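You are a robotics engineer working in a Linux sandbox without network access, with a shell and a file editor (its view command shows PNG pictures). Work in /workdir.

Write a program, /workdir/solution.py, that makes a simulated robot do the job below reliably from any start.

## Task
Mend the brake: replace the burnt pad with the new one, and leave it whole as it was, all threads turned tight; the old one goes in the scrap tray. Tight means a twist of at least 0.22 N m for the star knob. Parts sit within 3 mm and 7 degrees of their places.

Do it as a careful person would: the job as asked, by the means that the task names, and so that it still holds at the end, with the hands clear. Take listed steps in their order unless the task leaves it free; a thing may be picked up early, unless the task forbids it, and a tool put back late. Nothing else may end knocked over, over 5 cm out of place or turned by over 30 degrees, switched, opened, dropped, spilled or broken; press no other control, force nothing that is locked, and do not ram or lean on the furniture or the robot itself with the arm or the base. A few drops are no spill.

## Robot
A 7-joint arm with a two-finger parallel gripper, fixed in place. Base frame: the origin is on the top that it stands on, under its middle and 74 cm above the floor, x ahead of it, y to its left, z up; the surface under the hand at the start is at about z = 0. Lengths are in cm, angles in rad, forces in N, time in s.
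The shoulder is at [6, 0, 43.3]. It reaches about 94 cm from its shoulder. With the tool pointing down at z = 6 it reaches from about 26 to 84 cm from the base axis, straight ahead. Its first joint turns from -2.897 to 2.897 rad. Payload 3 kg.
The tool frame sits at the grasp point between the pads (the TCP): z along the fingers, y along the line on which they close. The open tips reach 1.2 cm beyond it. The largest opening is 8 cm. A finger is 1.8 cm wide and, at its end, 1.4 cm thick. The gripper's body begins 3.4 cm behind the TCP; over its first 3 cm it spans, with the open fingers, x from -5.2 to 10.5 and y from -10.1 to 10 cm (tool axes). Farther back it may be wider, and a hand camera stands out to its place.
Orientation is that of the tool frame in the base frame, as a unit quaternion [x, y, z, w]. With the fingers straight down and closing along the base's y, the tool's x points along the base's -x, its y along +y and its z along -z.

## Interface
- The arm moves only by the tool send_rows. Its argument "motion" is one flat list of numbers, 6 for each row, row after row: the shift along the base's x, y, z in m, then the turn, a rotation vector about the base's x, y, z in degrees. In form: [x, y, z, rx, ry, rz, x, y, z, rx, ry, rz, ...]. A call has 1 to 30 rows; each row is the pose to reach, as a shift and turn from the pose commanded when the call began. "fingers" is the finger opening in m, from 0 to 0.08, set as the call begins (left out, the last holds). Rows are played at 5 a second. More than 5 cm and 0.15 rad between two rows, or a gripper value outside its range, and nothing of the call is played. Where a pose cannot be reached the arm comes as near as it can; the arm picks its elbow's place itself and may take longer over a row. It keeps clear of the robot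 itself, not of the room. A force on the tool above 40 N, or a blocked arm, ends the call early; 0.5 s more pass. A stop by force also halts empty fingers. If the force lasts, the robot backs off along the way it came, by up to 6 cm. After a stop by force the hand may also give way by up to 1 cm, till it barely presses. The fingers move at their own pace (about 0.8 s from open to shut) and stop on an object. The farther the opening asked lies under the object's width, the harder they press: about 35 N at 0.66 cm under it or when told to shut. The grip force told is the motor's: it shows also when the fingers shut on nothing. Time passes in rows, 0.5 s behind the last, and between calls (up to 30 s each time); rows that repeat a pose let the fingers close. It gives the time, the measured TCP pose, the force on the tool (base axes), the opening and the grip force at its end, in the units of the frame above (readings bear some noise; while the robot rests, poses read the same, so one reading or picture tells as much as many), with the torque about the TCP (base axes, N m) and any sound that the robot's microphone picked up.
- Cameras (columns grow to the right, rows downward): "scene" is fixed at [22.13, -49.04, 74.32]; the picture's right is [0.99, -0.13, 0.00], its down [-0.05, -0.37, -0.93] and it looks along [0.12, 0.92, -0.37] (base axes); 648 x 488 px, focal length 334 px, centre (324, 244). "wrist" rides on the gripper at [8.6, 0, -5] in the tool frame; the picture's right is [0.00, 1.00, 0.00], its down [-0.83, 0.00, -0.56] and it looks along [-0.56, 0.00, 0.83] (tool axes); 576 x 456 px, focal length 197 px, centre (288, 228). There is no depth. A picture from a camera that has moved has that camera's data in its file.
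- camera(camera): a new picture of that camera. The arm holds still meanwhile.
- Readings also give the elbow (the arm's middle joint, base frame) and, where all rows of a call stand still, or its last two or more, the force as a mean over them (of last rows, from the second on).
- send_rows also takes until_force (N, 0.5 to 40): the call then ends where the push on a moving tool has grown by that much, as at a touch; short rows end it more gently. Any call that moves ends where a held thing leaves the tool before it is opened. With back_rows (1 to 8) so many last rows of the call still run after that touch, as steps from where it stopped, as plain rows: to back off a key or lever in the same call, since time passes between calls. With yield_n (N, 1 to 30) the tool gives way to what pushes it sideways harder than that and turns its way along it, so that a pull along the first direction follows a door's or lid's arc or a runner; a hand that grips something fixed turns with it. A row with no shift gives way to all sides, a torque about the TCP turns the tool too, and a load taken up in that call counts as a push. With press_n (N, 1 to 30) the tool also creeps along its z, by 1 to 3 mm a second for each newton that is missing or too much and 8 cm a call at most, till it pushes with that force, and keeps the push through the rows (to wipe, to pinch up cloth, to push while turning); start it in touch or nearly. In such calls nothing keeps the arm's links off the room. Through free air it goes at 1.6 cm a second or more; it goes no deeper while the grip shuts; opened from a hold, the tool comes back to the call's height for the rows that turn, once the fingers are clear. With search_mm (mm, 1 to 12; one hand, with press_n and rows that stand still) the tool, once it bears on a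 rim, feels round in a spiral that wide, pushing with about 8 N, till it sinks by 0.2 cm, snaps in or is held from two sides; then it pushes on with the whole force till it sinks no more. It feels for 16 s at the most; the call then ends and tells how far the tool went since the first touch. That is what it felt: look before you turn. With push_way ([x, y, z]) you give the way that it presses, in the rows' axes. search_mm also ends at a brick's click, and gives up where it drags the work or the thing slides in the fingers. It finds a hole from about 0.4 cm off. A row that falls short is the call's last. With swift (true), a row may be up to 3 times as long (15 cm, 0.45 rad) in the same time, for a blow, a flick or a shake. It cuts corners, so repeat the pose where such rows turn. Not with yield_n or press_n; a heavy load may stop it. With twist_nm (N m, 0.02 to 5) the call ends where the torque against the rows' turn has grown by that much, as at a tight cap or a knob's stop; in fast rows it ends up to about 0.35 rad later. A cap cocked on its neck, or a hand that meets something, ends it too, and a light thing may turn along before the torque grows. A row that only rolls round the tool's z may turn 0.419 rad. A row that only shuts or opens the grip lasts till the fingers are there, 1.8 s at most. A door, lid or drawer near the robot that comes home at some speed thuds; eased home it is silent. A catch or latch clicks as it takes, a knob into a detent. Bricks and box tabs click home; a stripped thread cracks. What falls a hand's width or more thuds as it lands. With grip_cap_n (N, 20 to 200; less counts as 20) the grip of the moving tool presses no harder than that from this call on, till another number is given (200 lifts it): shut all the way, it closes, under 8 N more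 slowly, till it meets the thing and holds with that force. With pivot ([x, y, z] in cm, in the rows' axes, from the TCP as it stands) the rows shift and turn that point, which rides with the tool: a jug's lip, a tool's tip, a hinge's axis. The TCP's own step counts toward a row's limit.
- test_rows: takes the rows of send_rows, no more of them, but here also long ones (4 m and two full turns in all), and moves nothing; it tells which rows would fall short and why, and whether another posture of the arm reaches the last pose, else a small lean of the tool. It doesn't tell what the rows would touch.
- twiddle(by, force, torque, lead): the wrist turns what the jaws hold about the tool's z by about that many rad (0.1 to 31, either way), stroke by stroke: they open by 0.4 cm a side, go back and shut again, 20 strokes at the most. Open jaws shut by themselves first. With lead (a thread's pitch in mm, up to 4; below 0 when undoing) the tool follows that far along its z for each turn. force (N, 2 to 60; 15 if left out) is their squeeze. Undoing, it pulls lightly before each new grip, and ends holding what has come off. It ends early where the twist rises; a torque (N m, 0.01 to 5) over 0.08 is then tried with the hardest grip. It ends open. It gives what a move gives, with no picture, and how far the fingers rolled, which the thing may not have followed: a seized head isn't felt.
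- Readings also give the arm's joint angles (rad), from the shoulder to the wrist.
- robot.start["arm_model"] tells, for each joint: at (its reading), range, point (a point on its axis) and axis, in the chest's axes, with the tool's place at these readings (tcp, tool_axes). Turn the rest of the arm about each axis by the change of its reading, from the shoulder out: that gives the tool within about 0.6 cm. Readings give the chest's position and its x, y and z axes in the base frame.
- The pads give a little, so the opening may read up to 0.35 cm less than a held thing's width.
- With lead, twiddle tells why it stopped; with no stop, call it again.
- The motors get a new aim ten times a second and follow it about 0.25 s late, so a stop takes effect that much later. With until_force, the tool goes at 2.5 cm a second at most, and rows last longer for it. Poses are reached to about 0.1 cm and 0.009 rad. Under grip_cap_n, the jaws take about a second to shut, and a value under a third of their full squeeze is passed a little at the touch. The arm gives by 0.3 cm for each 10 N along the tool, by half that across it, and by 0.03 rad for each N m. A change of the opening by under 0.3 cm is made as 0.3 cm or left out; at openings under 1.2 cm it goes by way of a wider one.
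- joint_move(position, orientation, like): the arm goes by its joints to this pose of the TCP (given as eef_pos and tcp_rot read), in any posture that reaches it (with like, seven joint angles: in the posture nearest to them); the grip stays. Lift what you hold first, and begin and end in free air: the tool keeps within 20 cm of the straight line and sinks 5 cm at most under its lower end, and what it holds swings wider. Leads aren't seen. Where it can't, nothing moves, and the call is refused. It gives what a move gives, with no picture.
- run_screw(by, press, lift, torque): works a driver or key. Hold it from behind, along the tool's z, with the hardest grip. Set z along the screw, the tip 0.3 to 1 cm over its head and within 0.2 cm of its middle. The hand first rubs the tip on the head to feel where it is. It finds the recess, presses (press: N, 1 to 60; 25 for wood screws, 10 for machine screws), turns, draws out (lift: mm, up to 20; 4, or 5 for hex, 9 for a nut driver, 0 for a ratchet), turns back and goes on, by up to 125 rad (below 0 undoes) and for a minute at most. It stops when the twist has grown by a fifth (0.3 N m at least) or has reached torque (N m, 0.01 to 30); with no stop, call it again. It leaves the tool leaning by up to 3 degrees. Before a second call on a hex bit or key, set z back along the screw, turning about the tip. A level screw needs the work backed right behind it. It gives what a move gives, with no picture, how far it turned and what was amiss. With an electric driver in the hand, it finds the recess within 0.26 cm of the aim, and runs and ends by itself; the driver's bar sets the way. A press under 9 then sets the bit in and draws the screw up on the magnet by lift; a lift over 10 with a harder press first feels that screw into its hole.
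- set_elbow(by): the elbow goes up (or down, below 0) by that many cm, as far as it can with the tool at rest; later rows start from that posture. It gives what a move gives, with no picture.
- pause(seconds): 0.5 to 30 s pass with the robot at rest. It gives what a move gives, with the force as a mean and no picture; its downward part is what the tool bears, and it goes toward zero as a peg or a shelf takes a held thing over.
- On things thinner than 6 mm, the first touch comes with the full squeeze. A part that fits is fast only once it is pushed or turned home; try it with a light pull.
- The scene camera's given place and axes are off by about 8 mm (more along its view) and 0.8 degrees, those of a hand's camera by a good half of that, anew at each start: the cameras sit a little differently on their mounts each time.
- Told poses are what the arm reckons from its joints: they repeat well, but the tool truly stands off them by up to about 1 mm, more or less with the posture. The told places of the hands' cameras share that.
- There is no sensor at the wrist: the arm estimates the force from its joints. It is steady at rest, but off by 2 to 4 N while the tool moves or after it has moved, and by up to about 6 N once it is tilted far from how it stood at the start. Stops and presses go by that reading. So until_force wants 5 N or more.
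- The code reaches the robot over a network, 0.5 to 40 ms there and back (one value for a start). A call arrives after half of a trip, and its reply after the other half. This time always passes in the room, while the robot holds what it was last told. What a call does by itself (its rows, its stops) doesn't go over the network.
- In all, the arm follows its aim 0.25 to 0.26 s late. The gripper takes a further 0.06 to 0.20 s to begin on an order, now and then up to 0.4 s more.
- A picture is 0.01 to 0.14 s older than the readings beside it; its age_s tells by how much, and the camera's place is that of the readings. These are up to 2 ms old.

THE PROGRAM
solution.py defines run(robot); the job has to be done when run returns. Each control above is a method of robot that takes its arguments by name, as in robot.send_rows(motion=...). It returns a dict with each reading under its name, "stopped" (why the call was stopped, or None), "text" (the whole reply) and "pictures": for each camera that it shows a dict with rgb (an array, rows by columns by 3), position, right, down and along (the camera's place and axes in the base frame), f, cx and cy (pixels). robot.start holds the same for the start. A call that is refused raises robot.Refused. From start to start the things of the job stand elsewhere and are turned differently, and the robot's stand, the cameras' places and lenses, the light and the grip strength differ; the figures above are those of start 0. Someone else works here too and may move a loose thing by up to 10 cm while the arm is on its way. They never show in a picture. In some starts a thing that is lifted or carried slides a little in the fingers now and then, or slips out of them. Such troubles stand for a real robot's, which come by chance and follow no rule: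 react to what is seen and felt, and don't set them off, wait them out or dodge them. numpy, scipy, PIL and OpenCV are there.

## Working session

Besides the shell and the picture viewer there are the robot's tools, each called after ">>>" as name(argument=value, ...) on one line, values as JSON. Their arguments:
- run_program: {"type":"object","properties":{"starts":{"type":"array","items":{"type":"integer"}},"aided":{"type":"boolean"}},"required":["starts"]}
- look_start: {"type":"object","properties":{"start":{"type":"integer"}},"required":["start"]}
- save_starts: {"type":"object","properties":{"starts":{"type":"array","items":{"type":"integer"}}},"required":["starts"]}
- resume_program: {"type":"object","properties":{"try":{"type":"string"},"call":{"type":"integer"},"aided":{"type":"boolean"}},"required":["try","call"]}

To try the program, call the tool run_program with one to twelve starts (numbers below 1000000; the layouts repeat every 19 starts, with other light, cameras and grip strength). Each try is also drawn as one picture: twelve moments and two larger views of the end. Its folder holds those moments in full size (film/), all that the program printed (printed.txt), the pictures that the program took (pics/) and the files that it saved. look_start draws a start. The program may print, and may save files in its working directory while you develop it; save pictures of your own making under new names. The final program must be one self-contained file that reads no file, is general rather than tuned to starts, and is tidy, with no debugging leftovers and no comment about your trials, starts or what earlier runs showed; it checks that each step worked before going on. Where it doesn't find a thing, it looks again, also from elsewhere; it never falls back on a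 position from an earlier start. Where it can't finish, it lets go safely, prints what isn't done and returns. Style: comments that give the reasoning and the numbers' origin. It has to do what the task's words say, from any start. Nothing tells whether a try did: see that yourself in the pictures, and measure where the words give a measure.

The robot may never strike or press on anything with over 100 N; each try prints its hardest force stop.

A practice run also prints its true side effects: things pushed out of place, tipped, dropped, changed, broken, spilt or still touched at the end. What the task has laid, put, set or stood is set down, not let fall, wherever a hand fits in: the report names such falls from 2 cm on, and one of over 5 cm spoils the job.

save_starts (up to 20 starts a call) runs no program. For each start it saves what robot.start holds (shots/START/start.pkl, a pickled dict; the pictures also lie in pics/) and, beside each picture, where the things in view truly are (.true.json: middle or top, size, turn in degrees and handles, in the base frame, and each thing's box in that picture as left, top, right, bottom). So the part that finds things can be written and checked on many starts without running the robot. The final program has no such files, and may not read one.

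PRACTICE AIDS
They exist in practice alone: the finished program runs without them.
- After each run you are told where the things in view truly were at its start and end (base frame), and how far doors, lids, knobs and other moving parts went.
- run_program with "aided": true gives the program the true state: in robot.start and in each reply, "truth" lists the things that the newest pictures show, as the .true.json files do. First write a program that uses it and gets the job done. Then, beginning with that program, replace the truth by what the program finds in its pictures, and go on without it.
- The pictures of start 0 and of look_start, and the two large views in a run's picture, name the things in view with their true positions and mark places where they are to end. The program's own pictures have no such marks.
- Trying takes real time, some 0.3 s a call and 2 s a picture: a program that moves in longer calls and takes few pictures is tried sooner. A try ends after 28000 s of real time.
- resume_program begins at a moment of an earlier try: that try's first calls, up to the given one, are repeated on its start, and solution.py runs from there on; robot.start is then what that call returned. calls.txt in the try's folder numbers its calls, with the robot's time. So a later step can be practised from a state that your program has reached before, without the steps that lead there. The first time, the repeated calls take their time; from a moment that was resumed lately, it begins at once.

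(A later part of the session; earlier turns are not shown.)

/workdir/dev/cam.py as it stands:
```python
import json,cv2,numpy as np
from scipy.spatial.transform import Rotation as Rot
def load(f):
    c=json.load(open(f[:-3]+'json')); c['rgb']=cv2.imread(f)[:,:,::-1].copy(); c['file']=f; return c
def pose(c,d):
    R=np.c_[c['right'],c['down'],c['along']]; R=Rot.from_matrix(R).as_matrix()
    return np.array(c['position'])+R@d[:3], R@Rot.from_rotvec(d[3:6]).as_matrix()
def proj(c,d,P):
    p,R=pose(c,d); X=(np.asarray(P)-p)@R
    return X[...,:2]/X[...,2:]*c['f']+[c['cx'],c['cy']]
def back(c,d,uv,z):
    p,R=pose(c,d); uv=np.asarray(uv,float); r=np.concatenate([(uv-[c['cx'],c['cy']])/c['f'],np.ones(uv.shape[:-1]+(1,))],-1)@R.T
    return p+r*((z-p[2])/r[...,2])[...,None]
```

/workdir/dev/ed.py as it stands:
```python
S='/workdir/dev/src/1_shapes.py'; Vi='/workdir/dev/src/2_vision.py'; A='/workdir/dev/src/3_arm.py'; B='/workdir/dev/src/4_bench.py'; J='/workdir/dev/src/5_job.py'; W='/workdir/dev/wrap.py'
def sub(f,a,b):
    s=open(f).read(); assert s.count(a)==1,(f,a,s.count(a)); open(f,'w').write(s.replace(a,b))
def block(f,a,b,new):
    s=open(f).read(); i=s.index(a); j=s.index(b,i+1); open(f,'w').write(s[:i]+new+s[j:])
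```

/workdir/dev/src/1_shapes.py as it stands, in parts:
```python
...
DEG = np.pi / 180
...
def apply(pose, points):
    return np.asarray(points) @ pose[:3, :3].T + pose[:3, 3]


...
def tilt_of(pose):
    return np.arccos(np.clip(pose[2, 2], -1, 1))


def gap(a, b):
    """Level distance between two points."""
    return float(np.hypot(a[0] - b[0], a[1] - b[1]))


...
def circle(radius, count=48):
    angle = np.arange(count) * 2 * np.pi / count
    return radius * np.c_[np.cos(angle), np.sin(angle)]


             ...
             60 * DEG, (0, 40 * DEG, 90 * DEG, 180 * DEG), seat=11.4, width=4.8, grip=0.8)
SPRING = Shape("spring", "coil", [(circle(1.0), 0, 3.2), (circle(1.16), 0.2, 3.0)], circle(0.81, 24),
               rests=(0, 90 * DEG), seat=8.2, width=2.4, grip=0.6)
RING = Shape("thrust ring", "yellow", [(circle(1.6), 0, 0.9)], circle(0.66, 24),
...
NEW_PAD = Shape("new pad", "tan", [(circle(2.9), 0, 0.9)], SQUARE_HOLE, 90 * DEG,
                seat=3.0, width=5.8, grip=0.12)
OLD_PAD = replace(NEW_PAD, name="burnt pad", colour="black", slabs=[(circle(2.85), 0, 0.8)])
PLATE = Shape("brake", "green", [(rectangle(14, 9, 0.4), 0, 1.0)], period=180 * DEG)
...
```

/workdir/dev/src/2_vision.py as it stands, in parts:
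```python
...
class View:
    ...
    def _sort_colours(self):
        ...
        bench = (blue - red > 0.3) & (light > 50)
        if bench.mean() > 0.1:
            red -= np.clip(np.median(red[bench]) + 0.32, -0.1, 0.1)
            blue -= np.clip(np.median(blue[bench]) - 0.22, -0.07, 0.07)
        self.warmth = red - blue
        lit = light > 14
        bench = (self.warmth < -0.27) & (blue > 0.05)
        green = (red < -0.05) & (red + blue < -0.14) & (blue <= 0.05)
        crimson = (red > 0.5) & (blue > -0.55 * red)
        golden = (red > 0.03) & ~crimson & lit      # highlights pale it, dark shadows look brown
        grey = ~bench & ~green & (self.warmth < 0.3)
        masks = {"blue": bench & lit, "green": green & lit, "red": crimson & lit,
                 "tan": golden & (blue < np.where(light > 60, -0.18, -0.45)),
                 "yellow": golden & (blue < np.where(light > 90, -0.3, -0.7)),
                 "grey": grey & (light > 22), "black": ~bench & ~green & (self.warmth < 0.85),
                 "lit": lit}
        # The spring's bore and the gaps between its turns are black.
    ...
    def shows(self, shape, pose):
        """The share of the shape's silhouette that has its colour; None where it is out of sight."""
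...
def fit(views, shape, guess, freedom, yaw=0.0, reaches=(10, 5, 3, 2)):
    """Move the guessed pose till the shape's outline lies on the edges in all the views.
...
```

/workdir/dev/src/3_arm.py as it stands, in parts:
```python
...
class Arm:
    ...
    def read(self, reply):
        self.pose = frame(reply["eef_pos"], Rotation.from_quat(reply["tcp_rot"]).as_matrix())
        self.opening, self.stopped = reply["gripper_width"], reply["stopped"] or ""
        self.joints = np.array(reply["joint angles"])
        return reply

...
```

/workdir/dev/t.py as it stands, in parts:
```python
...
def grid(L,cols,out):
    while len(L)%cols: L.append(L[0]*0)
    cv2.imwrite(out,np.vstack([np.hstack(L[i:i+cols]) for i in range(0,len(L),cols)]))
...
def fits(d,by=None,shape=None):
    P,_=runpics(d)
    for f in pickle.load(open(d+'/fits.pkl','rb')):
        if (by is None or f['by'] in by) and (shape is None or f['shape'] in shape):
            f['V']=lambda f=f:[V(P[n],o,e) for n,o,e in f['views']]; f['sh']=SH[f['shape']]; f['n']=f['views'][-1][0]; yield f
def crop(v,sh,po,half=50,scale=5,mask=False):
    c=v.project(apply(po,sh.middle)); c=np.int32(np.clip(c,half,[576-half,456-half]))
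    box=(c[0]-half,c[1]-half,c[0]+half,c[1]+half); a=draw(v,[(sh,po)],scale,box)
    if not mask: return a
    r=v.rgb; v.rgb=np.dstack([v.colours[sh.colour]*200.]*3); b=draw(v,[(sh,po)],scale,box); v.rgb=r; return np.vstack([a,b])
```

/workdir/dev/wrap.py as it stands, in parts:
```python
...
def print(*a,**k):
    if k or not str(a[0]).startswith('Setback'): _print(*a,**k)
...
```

```bash
cd /workdir; cat > /tmp/a.py <<'EOF'
exec(open('/workdir/dev/t.py').read())
import collections
R=collections.defaultdict(list); L=[]
for d in sorted(glob.glob('runs/028_*')+glob.glob('runs/026_*')):
    F=list(fits(d,by=['confirm','refit_hold']))
    for i,f in enumerate(F):
        if i+1<len(F) and F[i+1]['n']==f['n']: continue
        v=f['V']()[-1]; t=f['truth']
        kind=f['by'] if f['by']!='confirm' else ('close' if v.hand[2,3]<4 else 'hover')
        c=apply(f['pose'],f['sh'].middle)
        R[f['shape'],kind].append((f['support'],v.shows(f['sh'],f['pose']) or 0,gap(c,t['centre']) if t else np.nan,gap(c,apply(f['args'][0],f['sh'].middle))))
        if f['support']<(0.3 if kind=='close' else 0.52): print(d,f['n'],f['shape'],kind,np.array(R[f['shape'],kind][-1])); L.append(crop(v,f['sh'],f['pose'],90,2,True))
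for k in sorted(R):
    a=np.array(R[k]); print(k,len(a),'supp',np.percentile(a[:,0],[0,10,50]),'shows',np.percentile(a[:,1],[0,10,50]),'err',np.nanpercentile(a[:,2],[50,90,100]),'moved',np.percentile(a[:,3],[50,90,100]))
grid(L[:12],6,'/tmp/m.png')
EOF
python3 /tmp/a.py
```

```text
runs/026_start14 164 burnt pad refit_hold [0.5  0.97 0.11 0.02]
runs/026_start14 170 burnt pad hover [0.39 0.94 0.56 0.04]
runs/026_start2 169 burnt pad hover [0.45 0.98 0.28 0.02]
runs/028_start1 80 spring hover [0.52 0.99 0.06 0.14]
runs/028_start13 56 star knob refit_hold [0.38 0.93 0.46 0.45]
runs/028_start15 84 spring hover [0.47 1.   0.06 0.14]
runs/028_start15 193 burnt pad refit_hold [0.29 0.97 0.15 0.2 ]
runs/028_start15 199 burnt pad hover [0.5  0.95 0.32 0.06]
runs/028_start15 297 spring hover [0.47 0.99 0.09 0.04]
runs/028_start16 54 star knob refit_hold [0.5  0.7  0.03 0.25]
runs/028_start16 295 star knob refit_hold [0.42 0.55 0.1  0.16]
runs/028_start16 302 star knob refit_hold [0.43 0.77 0.12 0.15]
runs/028_start17 207 burnt pad refit_hold [0.48 0.92 0.15 0.15]
runs/028_start17 234 burnt pad refit_hold [0.51 0.92 0.24 0.15]
runs/028_start17 463 star knob hover [0.23 0.53 0.66 0.14]
runs/028_start6 344 star knob refit_hold [0.26 0.75 0.9  0.48]
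runs/028_start8 55 star knob refit_hold [0.52 0.9  0.23 0.48]
runs/028_start8 261 spring hover [0.47 1.   0.13 0.06]
runs/028_start9 173 burnt pad hover [0.48 0.97 0.15 0.06]
('burnt pad', 'close') 21 supp [0.4  0.47 0.58] shows [0.7  0.89 0.93] err [0.15 0.27 0.29] moved [0.01 0.03 0.04]
('burnt pad', 'hover') 59 supp [0.39 0.54 0.69] shows [0.87 0.95 0.98] err [0.16 0.29 0.56] moved [0.01 0.03 0.06]
('burnt pad', 'refit_hold') 38 supp [0.29 0.63 0.8 ] shows [0.91 0.92 0.96] err [0.13 0.19 0.24] moved [0.14 0.21 0.31]
('hub', 'close') 18 supp [0.43 0.54 0.67] shows [0.92 0.93 0.94] err [0.13 0.18 0.26] moved [0.05 0.07 0.12]
('hub', 'hover') 36 supp [0.71 0.75 0.87] shows [0.96 0.97 0.98] err [0.12 0.23 0.28] moved [0.05 0.16 0.25]
('hub', 'refit_hold') 37 supp [0.61 0.69 0.78] shows [0.92 0.92 0.94] err [0.13 0.21 0.28] moved [0.14 0.2  0.28]
('new pad', 'close') 19 supp [0.56 0.58 0.68] shows [0.94 0.96 0.98] err [0.12 0.22 0.26] moved [0.   0.01 0.03]
('new pad', 'hover') 20 supp [0.76 0.85 0.91] shows [0.95 0.97 1.  ] err [0.11 0.25 0.26] moved [0.   0.01 0.01]
('new pad', 'refit_hold') 19 supp [0.74 0.8  0.89] shows [0.8  0.92 0.96] err [0.13 0.17 0.24] moved [0.12 0.17 0.24]
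('spring', 'close') 20 supp [0.47 0.53 0.58] shows [0.96 0.98 1.  ] err [0.15 0.2  0.25] moved [0.03 0.05 0.06]
('spring', 'hover') 40 supp [0.47 0.54 0.58] shows [0.91 0.97 0.99] err [0.14 0.21 0.25] moved [0.06 0.15 0.26]
('spring', 'refit_hold') 36 supp [0.65 0.75 0.86] shows [0.94 0.97 0.99] err [0.14 0.21 0.27] moved [0.14 0.18 0.25]
('star knob', 'close') 24 supp [0.34 0.41 0.54] shows [0.62 0.74 0.89] err [0.12 0.22 0.46] moved [0.   0.01 0.03]
('star knob', 'hover') 46 supp [0.23 0.69 0.94] shows [0.53 0.91 0.94] err [0.11 0.2  0.66] moved [0.   0.   0.14]
('star knob', 'refit_hold') 42 supp [0.26 0.5  0.9 ] shows [0.55 0.78 0.94] err [0.18 0.29 0.9 ] moved [0.2  0.37 0.48]
('thrust ring', 'close') 20 supp [0.66 0.71 0.91] shows [0.92 0.94 0.98] err [0.11 0.17 0.18] moved [0.02 0.05 0.08]
('thrust ring', 'hover') 36 supp [0.78 0.93 0.99] shows [0.92 0.96 0.98] err [0.12 0.19 0.21] moved [0.04 0.15 0.2 ]
('thrust ring', 'refit_hold') 34 supp [0.72 0.83 0.86] shows [0.9  0.93 0.95] err [0.14 0.21 0.24] moved [0.13 0.19 0.25]
```

View /tmp/m.png

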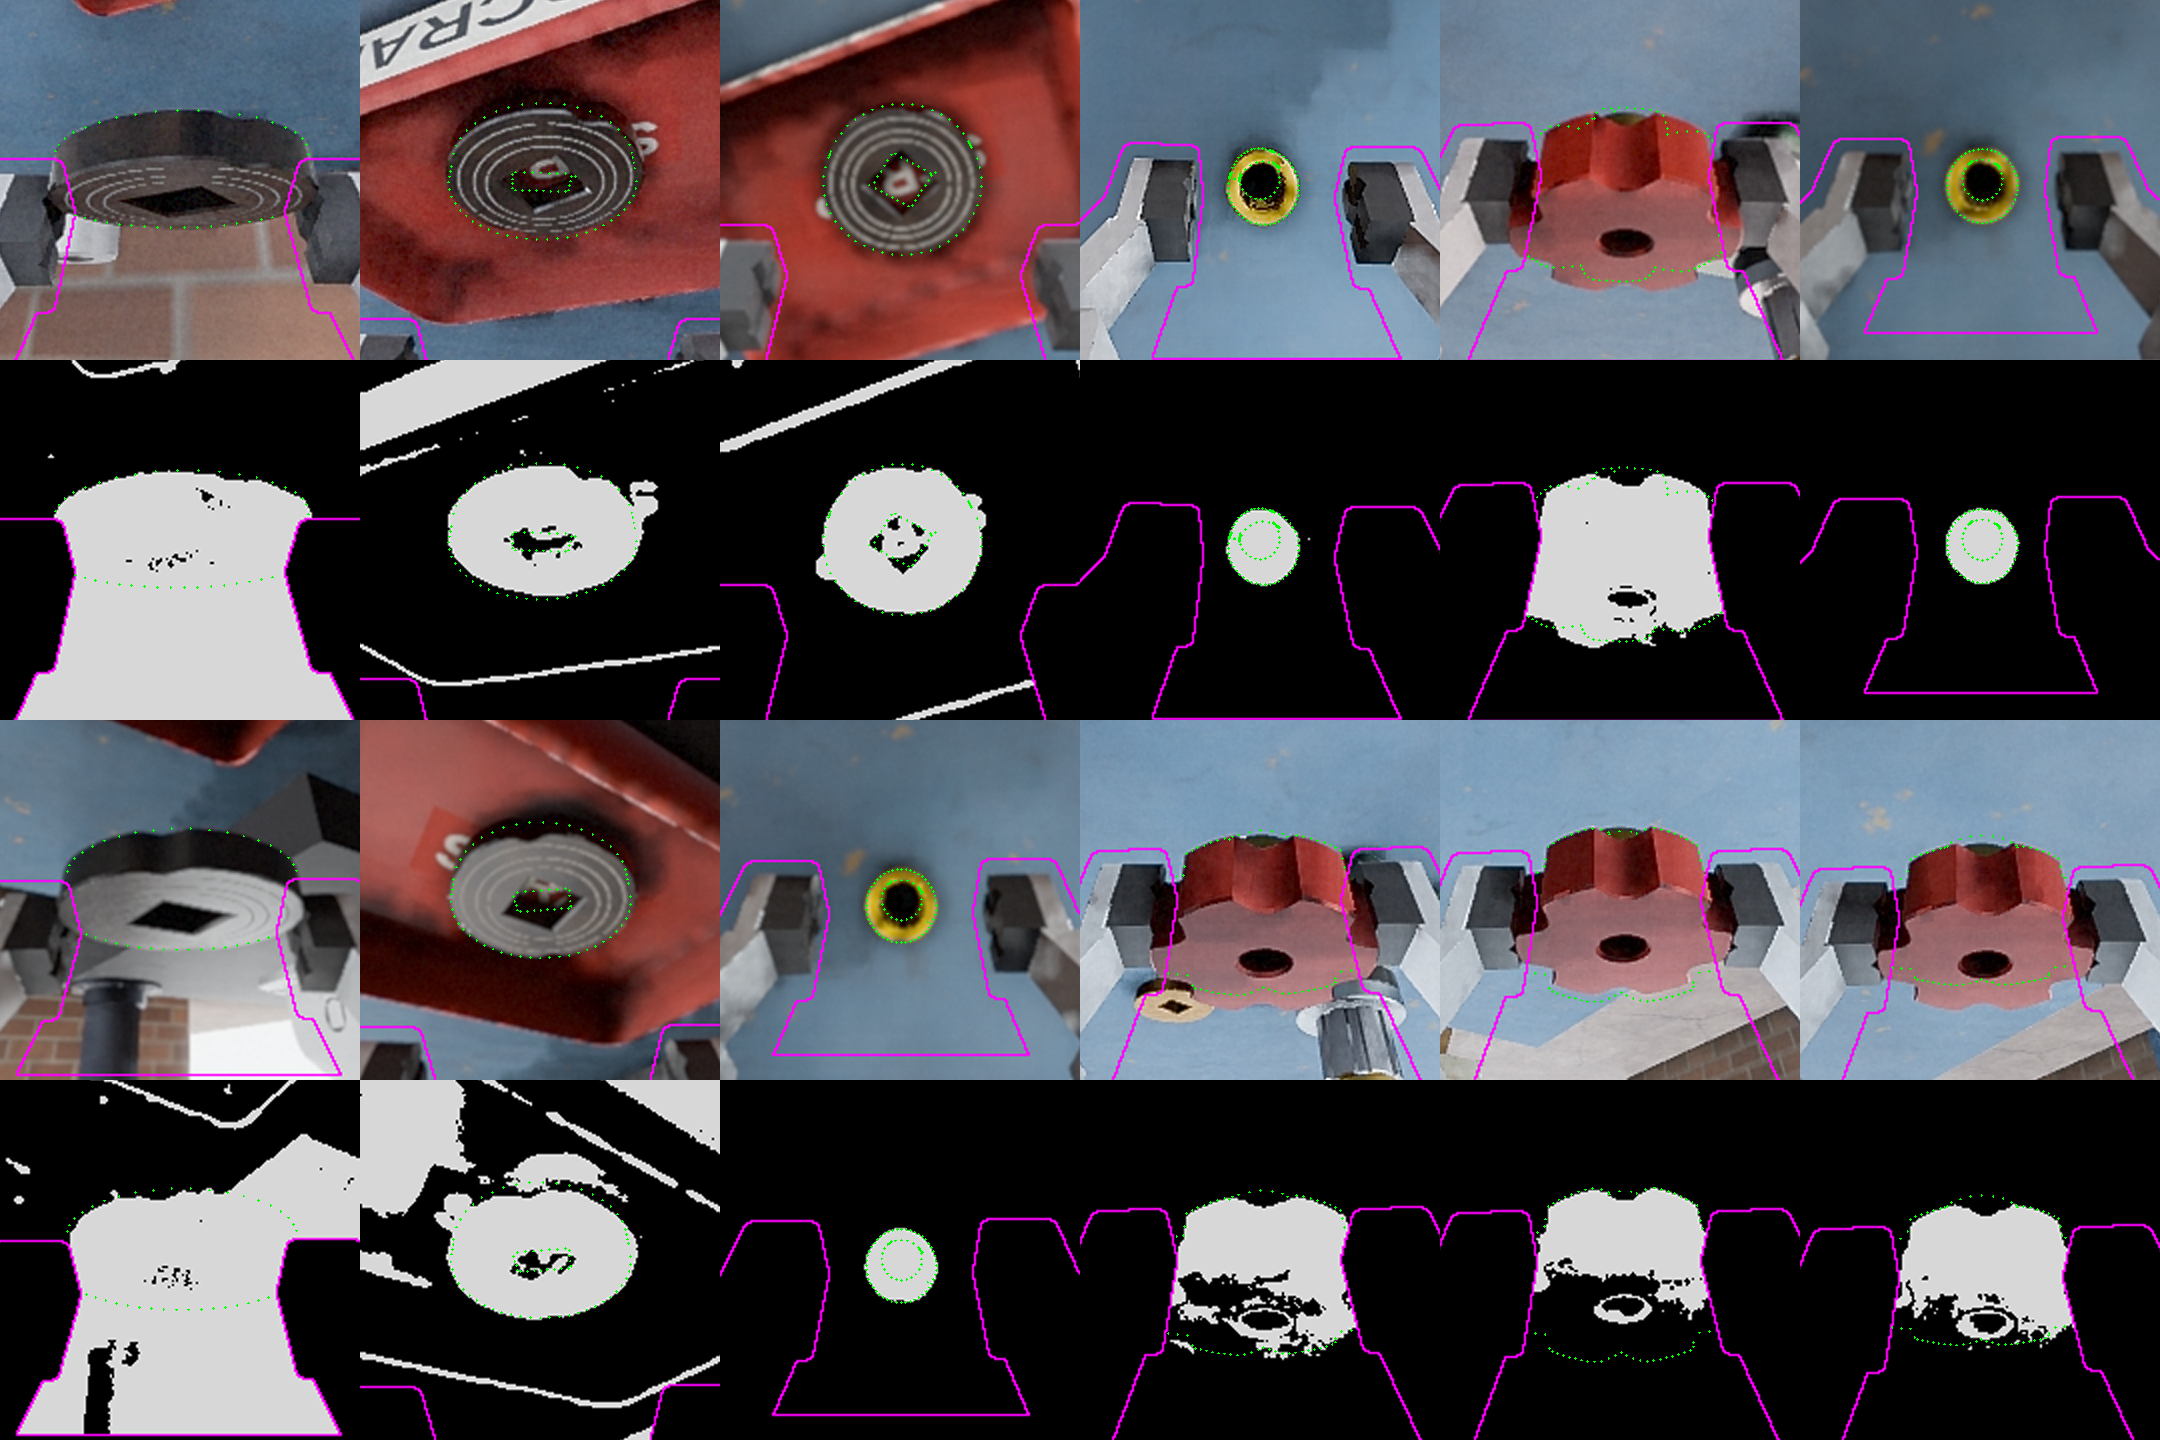

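```bash
cd /workdir; cat > /tmp/e.py <<'EOF'
exec(open('/workdir/dev/ed.py').read())
sub(Vi,"crimson = (red > 0.5) & (blue > -0.55 * red)","crimson = (red > 0.27) & (blue > -0.55 * red)      # gloss pales the knob's top to pink")
sub(S,'''(circle(1.16), 0.2, 3.0)], circle(0.81, 24),
''','''(circle(1.16), 0.2, 3.0)],
''')
sub(S,'''OLD_PAD = replace(NEW_PAD, name="burnt pad", colour="black", slabs=[(circle(2.85), 0, 0.8)])''',
'''OLD_PAD = replace(NEW_PAD, name="burnt pad", colour="black", slabs=[(circle(2.85), 0, 0.8)],
                  hole=None, period=0.0)    # its hole is as dark as the rest''')
EOF
python3 /tmp/e.py; cat > /tmp/a.py <<'EOF'
exec(open('/workdir/dev/t.py').read())
import collections
R=collections.defaultdict(list); L=[]
for d in sorted(glob.glob('runs/028_*')+glob.glob('runs/026_*')):
    F=list(fits(d,by=['confirm','refit_hold','has_slid'],shape=['spring','burnt pad','star knob']))
    for i,f in enumerate(F):
        if i+1<len(F) and F[i+1]['n']==f['n']: continue
        v=f['V']()[-1]; t=f['truth']
        kind=f['by'] if f['by']!='confirm' else ('close' if v.hand[2,3]<4 else 'hover')
        p,s=fit([v],f['sh'],*f['args'],**f['kw'])
        c=apply(p,f['sh'].middle)
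        R[f['shape'],kind].append((s,v.shows(f['sh'],p) or 0,gap(c,t['centre']) if t else np.nan,gap(c,apply(f['args'][0],f['sh'].middle)),tilt_of(p)/DEG,c[2]-t['centre'][2] if t else np.nan))
        if s<(0.3 if kind=='close' else 0.52) and kind!='has_slid': print(d,f['n'],f['shape'],kind,np.array(R[f['shape'],kind][-1])); L.append(crop(v,f['sh'],p,90,2,True))
for k in sorted(R):
    a=np.array(R[k]); print(k,len(a),'supp',np.percentile(a[:,0],[0,10,50]),'shows',np.percentile(a[:,1],[0,10,50]),'err',np.nanpercentile(a[:,2],[50,90,100]),'moved',np.percentile(a[:,3],[50,90,100]),'tilt',np.percentile(a[:,4],[50,90]),'dz',np.nanpercentile(a[:,5],[10,50,90]))
grid(L[:12],6,'/tmp/m.png')
EOF
python3 /tmp/a.py
```

```text
runs/026_start14 164 burnt pad refit_hold [ 0.5   0.98  0.11  0.06  0.44 -0.01]
runs/026_start14 170 burnt pad hover [ 0.39  0.9   0.63  0.13  0.   -0.2 ]
runs/028_start13 56 star knob refit_hold [ 0.22  0.94  0.43  0.42  0.57 -0.11]
runs/028_start15 193 burnt pad refit_hold [ 0.3   0.97  0.16  0.21  0.75 -0.14]
runs/028_start17 463 star knob hover [  0.22   0.54   0.64   0.12 180.    -0.05]
runs/028_start6 344 star knob refit_hold [0.31 0.77 0.85 0.44 2.61 1.06]
('burnt pad', 'close') 21 supp [0.5  0.61 0.69] shows [0.69 0.85 0.87] err [0.16 0.27 0.32] moved [0.01 0.03 0.06] tilt [0. 0.] dz [-0.1 -0.1 -0.1]
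('burnt pad', 'hover') 59 supp [0.39 0.63 0.83] shows [0.83 0.86 0.87] err [0.15 0.27 0.63] moved [0.02 0.06 0.13] tilt [0. 0.] dz [-0.2 -0.1 -0.1]
('burnt pad', 'refit_hold') 38 supp [0.3  0.68 0.84] shows [0.79 0.8  0.85] err [0.13 0.19 0.3 ] moved [0.12 0.22 0.32] tilt [0.49 1.14] dz [-0.12 -0.03  0.03]
('spring', 'close') 20 supp [0.85 0.89 0.95] shows [0.97 0.99 1.  ] err [0.15 0.2  0.25] moved [0.03 0.05 0.06] tilt [0. 0.] dz [-0.  0.  0.]
('spring', 'has_slid') 18 supp [0.11 0.25 0.59] shows [0.97 0.97 0.99] err [0.19 0.37 0.56] moved [0.26 0.41 0.49] tilt [0.48 0.85] dz [-0.13  0.09  0.41]
('spring', 'hover') 40 supp [0.92 0.94 1.  ] shows [0.95 0.98 1.  ] err [0.14 0.21 0.25] moved [0.06 0.15 0.26] tilt [0. 0.] dz [-0.  0.  0.]
('spring', 'refit_hold') 36 supp [0.71 0.88 0.95] shows [0.63 0.69 0.73] err [0.1  0.23 0.24] moved [0.12 0.18 0.26] tilt [0.47 0.98] dz [-0.21 -0.08  0.02]
('star knob', 'close') 24 supp [0.33 0.36 0.58] shows [0.68 0.84 0.91] err [0.12 0.22 0.33] moved [0.01 0.03 0.26] tilt [ 0. 28.] dz [-0.05 -0.05 -0.05]
('star knob', 'has_slid') 19 supp [0.89 0.91 0.93] shows [0.91 0.95 0.96] err [0.18 0.25 0.27] moved [0.01 0.03 0.12] tilt [1.45 2.03] dz [-0.13 -0.06  0.  ]
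('star knob', 'hover') 46 supp [0.22 0.73 0.94] shows [0.54 0.93 0.96] err [0.11 0.2  0.64] moved [0.   0.02 0.12] tilt [0. 0.] dz [-0.05 -0.05 -0.05]
('star knob', 'refit_hold') 42 supp [0.22 0.83 0.92] shows [0.74 0.94 0.96] err [0.16 0.28 0.85] moved [0.19 0.38 0.45] tilt [1.14 1.95] dz [-0.17 -0.1  -0.  ]
```

```bash
cd /workdir; cat > solution.py <<'EOF'
import numpy as np
from scipy.spatial.transform import Rotation as R
def run(robot):
    def show(n,r):
        m=R.from_quat(r['tcp_rot']).as_matrix()
        print(n,'yaw %.1f'%np.degrees(np.arctan2(-m[0,1],m[1,1])),'F',r['contact_force'],'Tz',r['wrist_torque'][2],r['gripper_width'],r['gripper_force'],(r['stopped'] or '')[:50]); return r['wrist_torque'][2]
    show('start',robot.start)
    show('shut',robot.send_rows(motion=[0.]*36,fingers=0,grip_cap_n=200))
    for k in range(12):
        if abs(show('tighten',robot.send_rows(motion=[0,0,0,0,0,-1.0]*3)))>0.45: break
    for k in range(22):
        show('undo',robot.send_rows(motion=[0,0,0,0,0,1.5]*3))
EOF
```

```text
(no output)
```

>>> resume_program(try="028_start12", call=316)

```text
start 12: the program ran to its end; ended at 901 s after 25 calls; force stops 0; side effects: brk knob is still touched; picture: runs/029_start12/film.png
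truly, at the start (base frame, cm): new pad middle [29.9, 48.6, 0.5], turned 122.0 degrees; brake hub middle [10.5, 50.0, 5.6], turned -90.0 degrees; brass thrust ring middle [10.5, 50.0, 7.7], turned -90.0 degrees; yellow spring middle [10.5, 50.0, 9.8], turned -90.0 degrees; star knob middle [10.5, 50.0, 12.6], turned -90.0 degrees; burnt pad middle [10.5, 50.0, 3.4], turned -90.0 degrees; scrap tray top [15.0, 23.0, 0.3], turned 90.0 degrees
truly, at the end (base frame, cm): new pad middle [10.4, 50.1, 3.5], turned -90.0 degrees; brake hub middle [10.5, 50.0, 5.6], turned -90.0 degrees; brass thrust ring middle [10.4, 50.0, 7.7], turned -90.0 degrees; yellow spring middle [10.4, 50.0, 9.8], turned -90.0 degrees; star knob middle [10.5, 50.0, 12.6], turned -101.0 degrees; burnt pad middle [14.9, 26.0, 0.9], turned -150.0 degrees; scrap tray top [14.9, 23.1, 0.3], turned 90.0 degrees; scrap tray middle [14.9, 23.1, 1.5], turned -90.0 degrees; leaflet middle [43.4, 78.7, 13.3], turned -98.0 degrees
start yaw 152.8 F [-0.2, -0.7, 0.5] Tz 0.12 7.13 0.1 the twist at the wrist rose to the torque asked fo
shut yaw 152.8 F [0.0, 0.8, 1.5] Tz 0.04 4.72 31.0 
tighten yaw 152.5 F [0.1, -0.7, -0.1] Tz 0.17 4.72 31.3 
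tighten yaw 151.2 F [0.4, -2.0, 2.7] Tz 0.49 4.72 31.5 
undo yaw 152.0 F [-0.6, 3.1, 0.2] Tz -0.24 4.72 30.5 
undo yaw 153.7 F [-0.2, -1.8, 0.5] Tz 0.04 4.72 30.8 
undo yaw 155.2 F [-0.6, -0.4, 0.7] Tz -0.11 4.72 31.0 
undo yaw 156.7 F [1.0, 1.3, 0.7] Tz -0.17 4.72 31.4 
undo yaw 158.1 F [1.2, -1.3, 2.1] Tz 0.11 4.72 31.4 
undo yaw 159.7 F [-0.5, -1.4, 0.6] Tz 0.2 4.72 31.2 
undo yaw 161.2 F [-0.1, 0.1, 0.5] Tz 0.01 4.72 31.6 
undo yaw 162.6 F [0.4, 0.0, 1.0] Tz 0.12 4.72 30.4 
undo yaw 164.3 F [0.5, 0.5, -0.2] Tz -0.13 4.72 30.6 
undo yaw 165.9 F [0.4, 1.0, -0.1] Tz 0.07 4.72 30.7 
undo yaw 167.4 F [0.0, -0.4, 0.5] Tz 0.07 4.72 30.9 
undo yaw 169.1 F [1.6, -1.3, 1.5] Tz 0.02 4.72 31.0 
undo yaw 170.6 F [0.4, -1.2, 1.3] Tz -0.12 4.72 30.8 
undo yaw 172.0 F [-0.7, -0.9, 1.9] Tz -0.02 4.72 30.9 
undo yaw 173.2 F [-0.3, -1.8, 2.3] Tz -0.05 4.72 30.8 
undo yaw 174.8 F [0.4, -0.2, 2.0] Tz 0.01 4.72 31.4 
undo yaw 176.4 F [-1.2, 1.4, -0.1] Tz 0.13 4.72 31.0 
undo yaw 177.7 F [-0.5, 1.3, -0.3] Tz 0.15 4.72 31.1 
undo yaw 179.5 F [3.0, -1.2, 1.9] Tz 0.03 4.72 30.8 
undo yaw -179.0 F [0.0, 0.4, 0.0] Tz -0.07 4.72 31.2 
undo yaw -177.7 F [0.2, -0.3, -0.3] Tz -0.01 4.72 31.0 
undo yaw -176.0 F [0.0, 0.7, -0.1] Tz -0.09 4.72 30.5
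```

```bash
cd /workdir; cat > solution.py <<'EOF'
import numpy as np
from scipy.spatial.transform import Rotation as R
def run(robot):
    def show(n,r):
        m=R.from_quat(r['tcp_rot']).as_matrix()
        print(n,'yaw %.1f'%np.degrees(np.arctan2(-m[0,1],m[1,1])),'F',r['contact_force'],'Tz',r['wrist_torque'][2],r['gripper_width'],r['gripper_force'],(r['stopped'] or '')[:150]); return r
    def mean():
        print('   mean', np.round([robot.pause(seconds=0.5)['wrist_torque'][2] for _ in range(6)],2))
    show('start',robot.start); mean()
    show('shut',robot.send_rows(motion=[0.]*36,fingers=0,grip_cap_n=200)); mean()
    def stroke(step,n,**k): return robot.send_rows(motion=[v for i in range(1,n+1) for v in (0,0,0,0,0,step*i)],**k)
    show('confirm',stroke(-0.5,30,twist_nm=0.3)); mean()
    show('confirm',stroke(-0.5,30,twist_nm=0.3)); mean()
    show('undo',stroke(2,25)); mean()
    for k in range(5):
        r=show('tighten',stroke(-0.5,30,twist_nm=0.3)); mean()
    print(r['text'])
EOF
```

```text
(no output)
```

>>> resume_program(try="028_start12", call=316)

```text
start 12: the program ran to its end; ended at 976 s after 69 calls; force stops 0; side effects: brk knob is still touched; picture: runs/030_start12/film.png
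truly, at the start (base frame, cm): new pad middle [29.9, 48.6, 0.5], turned 122.0 degrees; brake hub middle [10.5, 50.0, 5.6], turned -90.0 degrees; brass thrust ring middle [10.5, 50.0, 7.7], turned -90.0 degrees; yellow spring middle [10.5, 50.0, 9.8], turned -90.0 degrees; star knob middle [10.5, 50.0, 12.6], turned -90.0 degrees; burnt pad middle [10.5, 50.0, 3.4], turned -90.0 degrees; scrap tray top [15.0, 23.0, 0.3], turned 90.0 degrees
truly, at the end (base frame, cm): new pad middle [10.4, 50.1, 3.4], turned -90.0 degrees; brake hub middle [10.5, 50.0, 5.6], turned -90.0 degrees; brass thrust ring middle [10.4, 50.0, 7.7], turned -90.0 degrees; yellow spring middle [10.4, 50.0, 9.8], turned -90.0 degrees; star knob middle [10.5, 50.0, 12.6], turned -136.0 degrees; burnt pad middle [14.9, 26.0, 0.9], turned -150.0 degrees; scrap tray top [14.9, 23.1, 0.3], turned 90.0 degrees; scrap tray middle [14.9, 23.1, 1.5], turned -90.0 degrees; leaflet middle [43.4, 78.7, 13.3], turned -98.0 degrees
start yaw 152.8 F [-0.2, -0.7, 0.5] Tz 0.12 7.13 0.1 the twist at the wrist rose to the torque asked for
   mean [0.12 0.11 0.1  0.11 0.12 0.11]
shut yaw 152.8 F [0.2, 0.4, 1.4] Tz 0.03 4.72 30.6 
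   mean [-0.08  0.22  0.09 -0.03 -0.19 -0.04]
confirm yaw 152.2 F [-0.4, 2.0, 0.0] Tz -0.23 4.72 31.2 stopped in row 4: the torque grew by the amount asked; the commanded pose is now the measured one
   mean [ 0.12 -0.33  0.19 -0.11  0.15 -0.21]
confirm yaw 151.8 F [-0.7, -2.1, 3.7] Tz 0.3 4.72 30.8 stopped in row 4: the torque grew by the amount asked; the commanded pose is now the measured one
   mean [-0.21 -0.03  0.35 -0.13 -0.01  0.09]
undo yaw -158.1 F [-1.9, 0.4, 0.6] Tz 0.11 4.72 31.0 
   mean [ 0.04  0.06  0.07 -0.06  0.05  0.1 ]
tighten yaw -173.1 F [0.0, 0.6, 0.7] Tz 0.04 4.72 30.5 
   mean [0.12 0.02 0.03 0.06 0.01 0.1 ]
tighten yaw 171.9 F [-0.6, 1.9, -0.3] Tz 0.06 4.72 30.8 
   mean [-0.01  0.16  0.    0.05  0.1  -0.06]
tighten yaw 158.7 F [2.1, -1.9, -0.2] Tz 0.12 4.72 30.7 stopped in row 28: the torque grew by the amount asked; the commanded pose is now the measured one
   mean [ 0.29 -0.04  0.11  0.16  0.12  0.31]
tighten yaw 149.1 F [1.1, -1.3, 1.4] Tz 0.09 4.72 30.8 stopped in row 22: the torque grew by the amount asked; the commanded pose is now the measured one
   mean [ 0.15 -0.01  0.18 -0.02  0.22 -0.08]
tighten yaw 147.2 F [-0.2, -0.3, 2.0] Tz 0.25 4.72 30.6 stopped in row 7: the torque grew by the amount asked; the commanded pose is now the measured one
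   mean [-0.1   0.27 -0.05  0.07  0.18 -0.09]
time: 970.3
eef_pos: [10.39, 50.03, 13.19]
tcp_rot: [0.959, -0.282, -0.004, -0.001]
contact_force: [-0.2, -0.3, 2.0]
wrist_torque: [-0.58, 0.33, 0.25]
gripper_width: 4.72
gripper_force: 30.6
joint angles: [0.862, 0.56, 0.527, 2.316, -0.696, 0.417, -0.597]
elbow: [17.7, 20.01, 66.28]
joints allow a turn about the tool's z of: [3.665, -3.316]
chest position: [0.0, 0.0, 43.28]
chest axes: [[1.0, 0.0, 0.0], [0.0, 1.0, 0.0], [0.0, 0.0, 1.0]]
stopped in row 7: the torque grew by the amount asked; the commanded pose is now the measured one
```

```bash
cd /workdir; cat > solution.py <<'EOF'
import numpy as np
from scipy.spatial.transform import Rotation as R
def run(robot):
    def show(n,r,N=16):
        m=R.from_quat(r['tcp_rot']).as_matrix()
        T=[robot.pause(seconds=0.5)['wrist_torque'][2] for _ in range(N)]
        print(n,'yaw %.1f'%np.degrees(np.arctan2(-m[0,1],m[1,1])),'T %.2f +- %.2f'%(np.mean(T),np.std(T)),r['gripper_width'],r['gripper_force']); return np.mean(T)
    show('start',robot.start,4)
    show('shut',robot.send_rows(motion=[0.]*36,fingers=0,grip_cap_n=35))
    for k in range(9): show('undo',robot.send_rows(motion=[0,0,0,0,0,0.6 if k<6 else 4]*3))
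    for k in range(3): show('tighten',robot.send_rows(motion=[0,0,0,0,0,-4]*3))
    for k in range(16):
        if show('tighten',robot.send_rows(motion=[0,0,0,0,0,-0.8]*3))>0.5: break
EOF
grep -n -B3 -m1 twiddle runs/028_start12/calls.txt
```

```text
43-43 56.2 s camera
44-44 58.1 s send_rows
45-45 60.4 s send_rows
46:46 126.9 s twiddle
```

>>> resume_program(try="028_start12", call=316)

```text
start 12: the program ran to its end; ended at 1386 s after 497 calls; force stops 0; side effects: brk knob is still touched; picture: runs/031_start12/film.png
truly, at the start (base frame, cm): new pad middle [29.9, 48.6, 0.5], turned 122.0 degrees; brake hub middle [10.5, 50.0, 5.6], turned -90.0 degrees; brass thrust ring middle [10.5, 50.0, 7.7], turned -90.0 degrees; yellow spring middle [10.5, 50.0, 9.8], turned -90.0 degrees; star knob middle [10.5, 50.0, 12.6], turned -90.0 degrees; burnt pad middle [10.5, 50.0, 3.4], turned -90.0 degrees; scrap tray top [15.0, 23.0, 0.3], turned 90.0 degrees
truly, at the end (base frame, cm): new pad middle [10.4, 50.1, 3.4], turned -90.0 degrees; brake hub middle [10.5, 50.0, 5.6], turned -90.0 degrees; brass thrust ring middle [10.4, 50.0, 7.7], turned -90.0 degrees; yellow spring middle [10.4, 50.0, 9.8], turned -90.0 degrees; star knob middle [10.5, 50.0, 12.6], turned -138.0 degrees; burnt pad middle [14.9, 26.0, 0.9], turned -150.0 degrees; scrap tray top [14.9, 23.1, 0.3], turned 90.0 degrees; scrap tray middle [14.9, 23.1, 1.5], turned -90.0 degrees; leaflet middle [43.4, 78.7, 13.3], turned -98.0 degrees
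start yaw 152.8 T 0.11 +- 0.01 7.13 0.1
shut yaw 152.8 T 0.04 +- 0.16 4.72 31.0
undo yaw 153.2 T 0.03 +- 0.18 4.72 30.6
undo yaw 153.9 T 0.06 +- 0.22 4.72 30.9
undo yaw 154.6 T -0.01 +- 0.14 4.72 30.6
undo yaw 155.2 T 0.04 +- 0.17 4.72 31.0
undo yaw 155.8 T -0.03 +- 0.15 4.72 30.8
undo yaw 156.2 T -0.03 +- 0.09 4.72 31.1
undo yaw 160.4 T -0.05 +- 0.09 4.72 31.1
undo yaw 164.4 T 0.07 +- 0.11 4.72 30.9
undo yaw 168.4 T 0.05 +- 0.10 4.72 30.9
tighten yaw 164.7 T 0.05 +- 0.09 4.72 31.0
tighten yaw 160.8 T 0.12 +- 0.10 4.72 31.2
tighten yaw 156.8 T 0.10 +- 0.12 4.72 30.8
tighten yaw 155.9 T 0.14 +- 0.14 4.72 31.4
tighten yaw 155.4 T 0.02 +- 0.17 4.72 31.0
tighten yaw 154.5 T 0.10 +- 0.17 4.72 30.2
tighten yaw 153.7 T 0.12 +- 0.19 4.72 30.7
tighten yaw 153.1 T 0.13 +- 0.16 4.72 30.9
tighten yaw 152.0 T 0.10 +- 0.18 4.72 30.9
tighten yaw 151.5 T 0.18 +- 0.15 4.72 31.2
tighten yaw 150.5 T 0.13 +- 0.21 4.72 30.7
tighten yaw 150.0 T 0.13 +- 0.18 4.72 30.8
tighten yaw 149.0 T 0.16 +- 0.17 4.7 29.9
tighten yaw 148.4 T 0.18 +- 0.18 4.7 31.2
tighten yaw 147.4 T 0.15 +- 0.17 4.7 30.7
tighten yaw 146.8 T 0.41 +- 0.06 4.7 29.9
tighten yaw 145.9 T 0.22 +- 0.18 4.7 29.7
tighten yaw 145.2 T 0.28 +- 0.20 4.7 30.1
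tighten yaw 144.4 T 0.23 +- 0.17 4.7 30.1
```

```bash
cd /workdir; cat > solution.py <<'EOF'
import numpy as np
from scipy.spatial.transform import Rotation as R
def run(robot):
    def show(n,r,N=16):
        m=R.from_quat(r['tcp_rot']).as_matrix()
        T=[robot.pause(seconds=0.5)['wrist_torque'][2] for _ in range(N)]
        print(n,'yaw %.1f'%np.degrees(np.arctan2(-m[0,1],m[1,1])),'end %.2f T %.2f +- %.2f  [%.2f %.2f]'%(r['wrist_torque'][2],np.mean(T),np.std(T),min(T),max(T)),r['gripper_width'],r['gripper_force']); return np.mean(T)
    show('start',robot.start,4)
    show('shut',robot.send_rows(motion=[0.]*36,fingers=0,grip_cap_n=35))
    for k in range(16): show('undo',robot.send_rows(motion=[0,0,0,0,0,1 if k<4 else 3 if k<12 else 8]*3))
EOF
```

```text
(no output)
```

>>> resume_program(try="028_start12", call=45)

```text
start 12: the program ran to its end; ended at 363 s after 293 calls; force stops 0; side effects: brk knob is still touched; picture: runs/032_start12/film.png
truly, at the start (base frame, cm): new pad middle [29.9, 48.6, 0.5], turned 122.0 degrees; brake hub middle [10.5, 50.0, 5.6], turned -90.0 degrees; brass thrust ring middle [10.5, 50.0, 7.7], turned -90.0 degrees; yellow spring middle [10.5, 50.0, 9.8], turned -90.0 degrees; star knob middle [10.5, 50.0, 12.6], turned -90.0 degrees; burnt pad middle [10.5, 50.0, 3.4], turned -90.0 degrees; scrap tray top [15.0, 23.0, 0.3], turned 90.0 degrees
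truly, at the end (base frame, cm): new pad middle [29.9, 48.6, 0.5], turned 122.0 degrees; brake hub middle [10.5, 50.0, 5.6], turned -90.0 degrees; brass thrust ring middle [10.5, 50.0, 7.8], turned -90.0 degrees; yellow spring middle [10.5, 50.0, 9.8], turned -90.0 degrees; star knob middle [10.5, 50.0, 12.7], turned -30.0 degrees; burnt pad middle [10.5, 50.0, 3.5], turned -90.0 degrees; scrap tray top [15.0, 23.0, 0.3], turned 90.0 degrees; scrap tray middle [15.0, 23.0, 1.5], turned -90.0 degrees; leaflet middle [43.4, 78.7, 13.3], turned -98.0 degrees
start yaw 150.5 end -0.05 T -0.04 +- 0.01  [-0.05 -0.03] 6.8 0.0
shut yaw 150.5 end 0.14 T 0.07 +- 0.03  [0.00 0.13] 4.72 31.0
undo yaw 151.0 end -0.02 T 0.09 +- 0.06  [-0.02 0.18] 4.72 31.4
undo yaw 152.0 end 0.09 T 0.10 +- 0.05  [-0.02 0.20] 4.72 31.2
undo yaw 152.9 end 0.10 T 0.06 +- 0.04  [-0.01 0.13] 4.72 31.2
undo yaw 154.1 end 0.15 T 0.06 +- 0.05  [-0.01 0.13] 4.72 30.8
undo yaw 157.2 end 0.00 T 0.07 +- 0.05  [-0.02 0.15] 4.72 30.8
undo yaw 159.9 end -0.04 T 0.01 +- 0.04  [-0.05 0.09] 4.72 31.1
undo yaw 163.1 end 0.07 T 0.02 +- 0.05  [-0.06 0.09] 4.72 30.3
undo yaw 166.1 end 0.16 T 0.10 +- 0.04  [0.05 0.17] 4.72 30.9
undo yaw 169.2 end 0.06 T 0.06 +- 0.04  [0.01 0.13] 4.72 30.8
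undo yaw 172.3 end 0.11 T 0.06 +- 0.03  [0.01 0.11] 4.72 30.3
undo yaw 175.1 end 0.04 T -0.00 +- 0.03  [-0.04 0.05] 4.72 30.5
undo yaw 178.1 end 0.00 T -0.00 +- 0.03  [-0.05 0.04] 4.72 30.8
undo yaw -173.7 end -0.08 T -0.12 +- 0.03  [-0.16 -0.08] 4.72 30.9
undo yaw -165.7 end -0.09 T -0.09 +- 0.03  [-0.15 -0.04] 4.72 30.4
undo yaw -157.7 end -0.04 T -0.02 +- 0.05  [-0.09 0.08] 4.72 30.4
undo yaw -149.9 end 0.04 T 0.03 +- 0.04  [-0.06 0.09] 4.72 31.1
```

```bash
cd /workdir; cat > solution.py <<'EOF'
import numpy as np
from scipy.spatial.transform import Rotation as R
def run(robot):
    def show(n,r,N=10):
        m=R.from_quat(r['tcp_rot']).as_matrix()
        T=[robot.pause(seconds=0.5)['wrist_torque'][2] for _ in range(N)]
        t=[t for t in robot.camera(camera='wrist')['truth'] if t['name']=='star knob'][0]
        print(n,'hand %.1f knob %s'%(np.degrees(np.arctan2(-m[0,1],m[1,1])),t['yaw']),'end %.2f T %.2f +- %.2f  [%.2f %.2f]'%(r['wrist_torque'][2],np.mean(T),np.std(T),min(T),max(T)),r['gripper_width'],r['gripper_force'],[l for l in r['text'].split('\n') if 'sound' in l or 'heard' in l]); return np.mean(T)
    show('start',robot.start,3)
    show('shut',robot.send_rows(motion=[0.]*36,fingers=0,grip_cap_n=35))
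    for k in range(18): show('tighten',robot.send_rows(motion=[0,0,0,0,0,-1,0,0,0,0,0,-2]))
EOF
```

```text
(no output)
```

>>> resume_program(try="028_start12", call=316, aided=true)

```text
start 12: the program ran to its end; ended at 1090 s after 232 calls; force stops 0; side effects: brk knob is still touched; picture: runs/033_start12/film.png
truly, at the start (base frame, cm): new pad middle [29.9, 48.6, 0.5], turned 122.0 degrees; brake hub middle [10.5, 50.0, 5.6], turned -90.0 degrees; brass thrust ring middle [10.5, 50.0, 7.7], turned -90.0 degrees; yellow spring middle [10.5, 50.0, 9.8], turned -90.0 degrees; star knob middle [10.5, 50.0, 12.6], turned -90.0 degrees; burnt pad middle [10.5, 50.0, 3.4], turned -90.0 degrees; scrap tray top [15.0, 23.0, 0.3], turned 90.0 degrees
truly, at the end (base frame, cm): new pad middle [10.4, 50.1, 3.4], turned -90.0 degrees; brake hub middle [10.5, 50.0, 5.6], turned -90.0 degrees; brass thrust ring middle [10.4, 50.0, 7.7], turned -90.0 degrees; yellow spring middle [10.4, 50.0, 9.8], turned -90.0 degrees; star knob middle [10.5, 50.0, 12.6], turned -147.0 degrees; burnt pad middle [14.9, 26.0, 0.9], turned -150.0 degrees; scrap tray top [14.9, 23.1, 0.3], turned 90.0 degrees; scrap tray middle [14.9, 23.1, 1.5], turned -90.0 degrees; leaflet middle [43.4, 78.7, 13.3], turned -98.0 degrees
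start hand 152.8 knob -132.0 end 0.12 T 0.11 +- 0.01  [0.10 0.12] 7.13 0.1 []
shut hand 152.8 knob -132.0 end -0.14 T 0.07 +- 0.13  [-0.14 0.26] 4.72 30.9 []
tighten hand 151.8 knob -133.0 end 0.36 T 0.14 +- 0.16  [-0.10 0.43] 4.72 31.1 []
tighten hand 149.5 knob -135.0 end 0.50 T 0.06 +- 0.13  [-0.16 0.24] 4.72 30.8 []
tighten hand 147.7 knob -137.0 end 0.31 T 0.04 +- 0.15  [-0.19 0.33] 4.72 30.8 []
tighten hand 145.7 knob -138.0 end 0.40 T 0.22 +- 0.21  [-0.20 0.45] 4.72 30.7 []
tighten hand 143.8 knob -140.0 end 0.47 T 0.02 +- 0.09  [-0.07 0.23] 4.72 31.1 []
tighten hand 142.1 knob -141.0 end 0.39 T 0.27 +- 0.17  [-0.05 0.47] 4.72 31.0 []
tighten hand 139.8 knob -142.0 end 0.17 T 0.15 +- 0.22  [-0.13 0.54] 4.72 31.2 []
tighten hand 138.4 knob -144.0 end 0.83 T 0.25 +- 0.26  [-0.13 0.69] 4.72 30.9 []
tighten hand 136.4 knob -144.0 end 0.70 T 0.21 +- 0.19  [-0.01 0.54] 4.7 30.1 []
tighten hand 133.4 knob -144.0 end 0.25 T 0.05 +- 0.16  [-0.16 0.31] 4.7 29.4 []
tighten hand 131.7 knob -144.0 end 0.37 T 0.08 +- 0.15  [-0.14 0.31] 4.7 29.6 []
tighten hand 129.8 knob -144.0 end 0.52 T -0.03 +- 0.23  [-0.28 0.45] 4.7 30.8 []
tighten hand 127.8 knob -144.0 end 0.48 T -0.00 +- 0.23  [-0.32 0.50] 4.7 30.1 []
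tighten hand 126.1 knob -145.0 end 0.52 T 0.02 +- 0.20  [-0.22 0.33] 4.7 30.5 []
tighten hand 124.5 knob -145.0 end 0.69 T 0.15 +- 0.19  [-0.13 0.40] 4.7 30.9 []
tighten hand 122.5 knob -146.0 end 0.73 T 0.32 +- 0.20  [0.06 0.59] 4.7 30.3 []
tighten hand 120.4 knob -146.0 end 0.82 T 0.35 +- 0.22  [0.05 0.60] 4.7 29.8 []
tighten hand 118.2 knob -147.0 end 0.65 T 0.12 +- 0.18  [-0.11 0.35] 4.7 30.1 []
```

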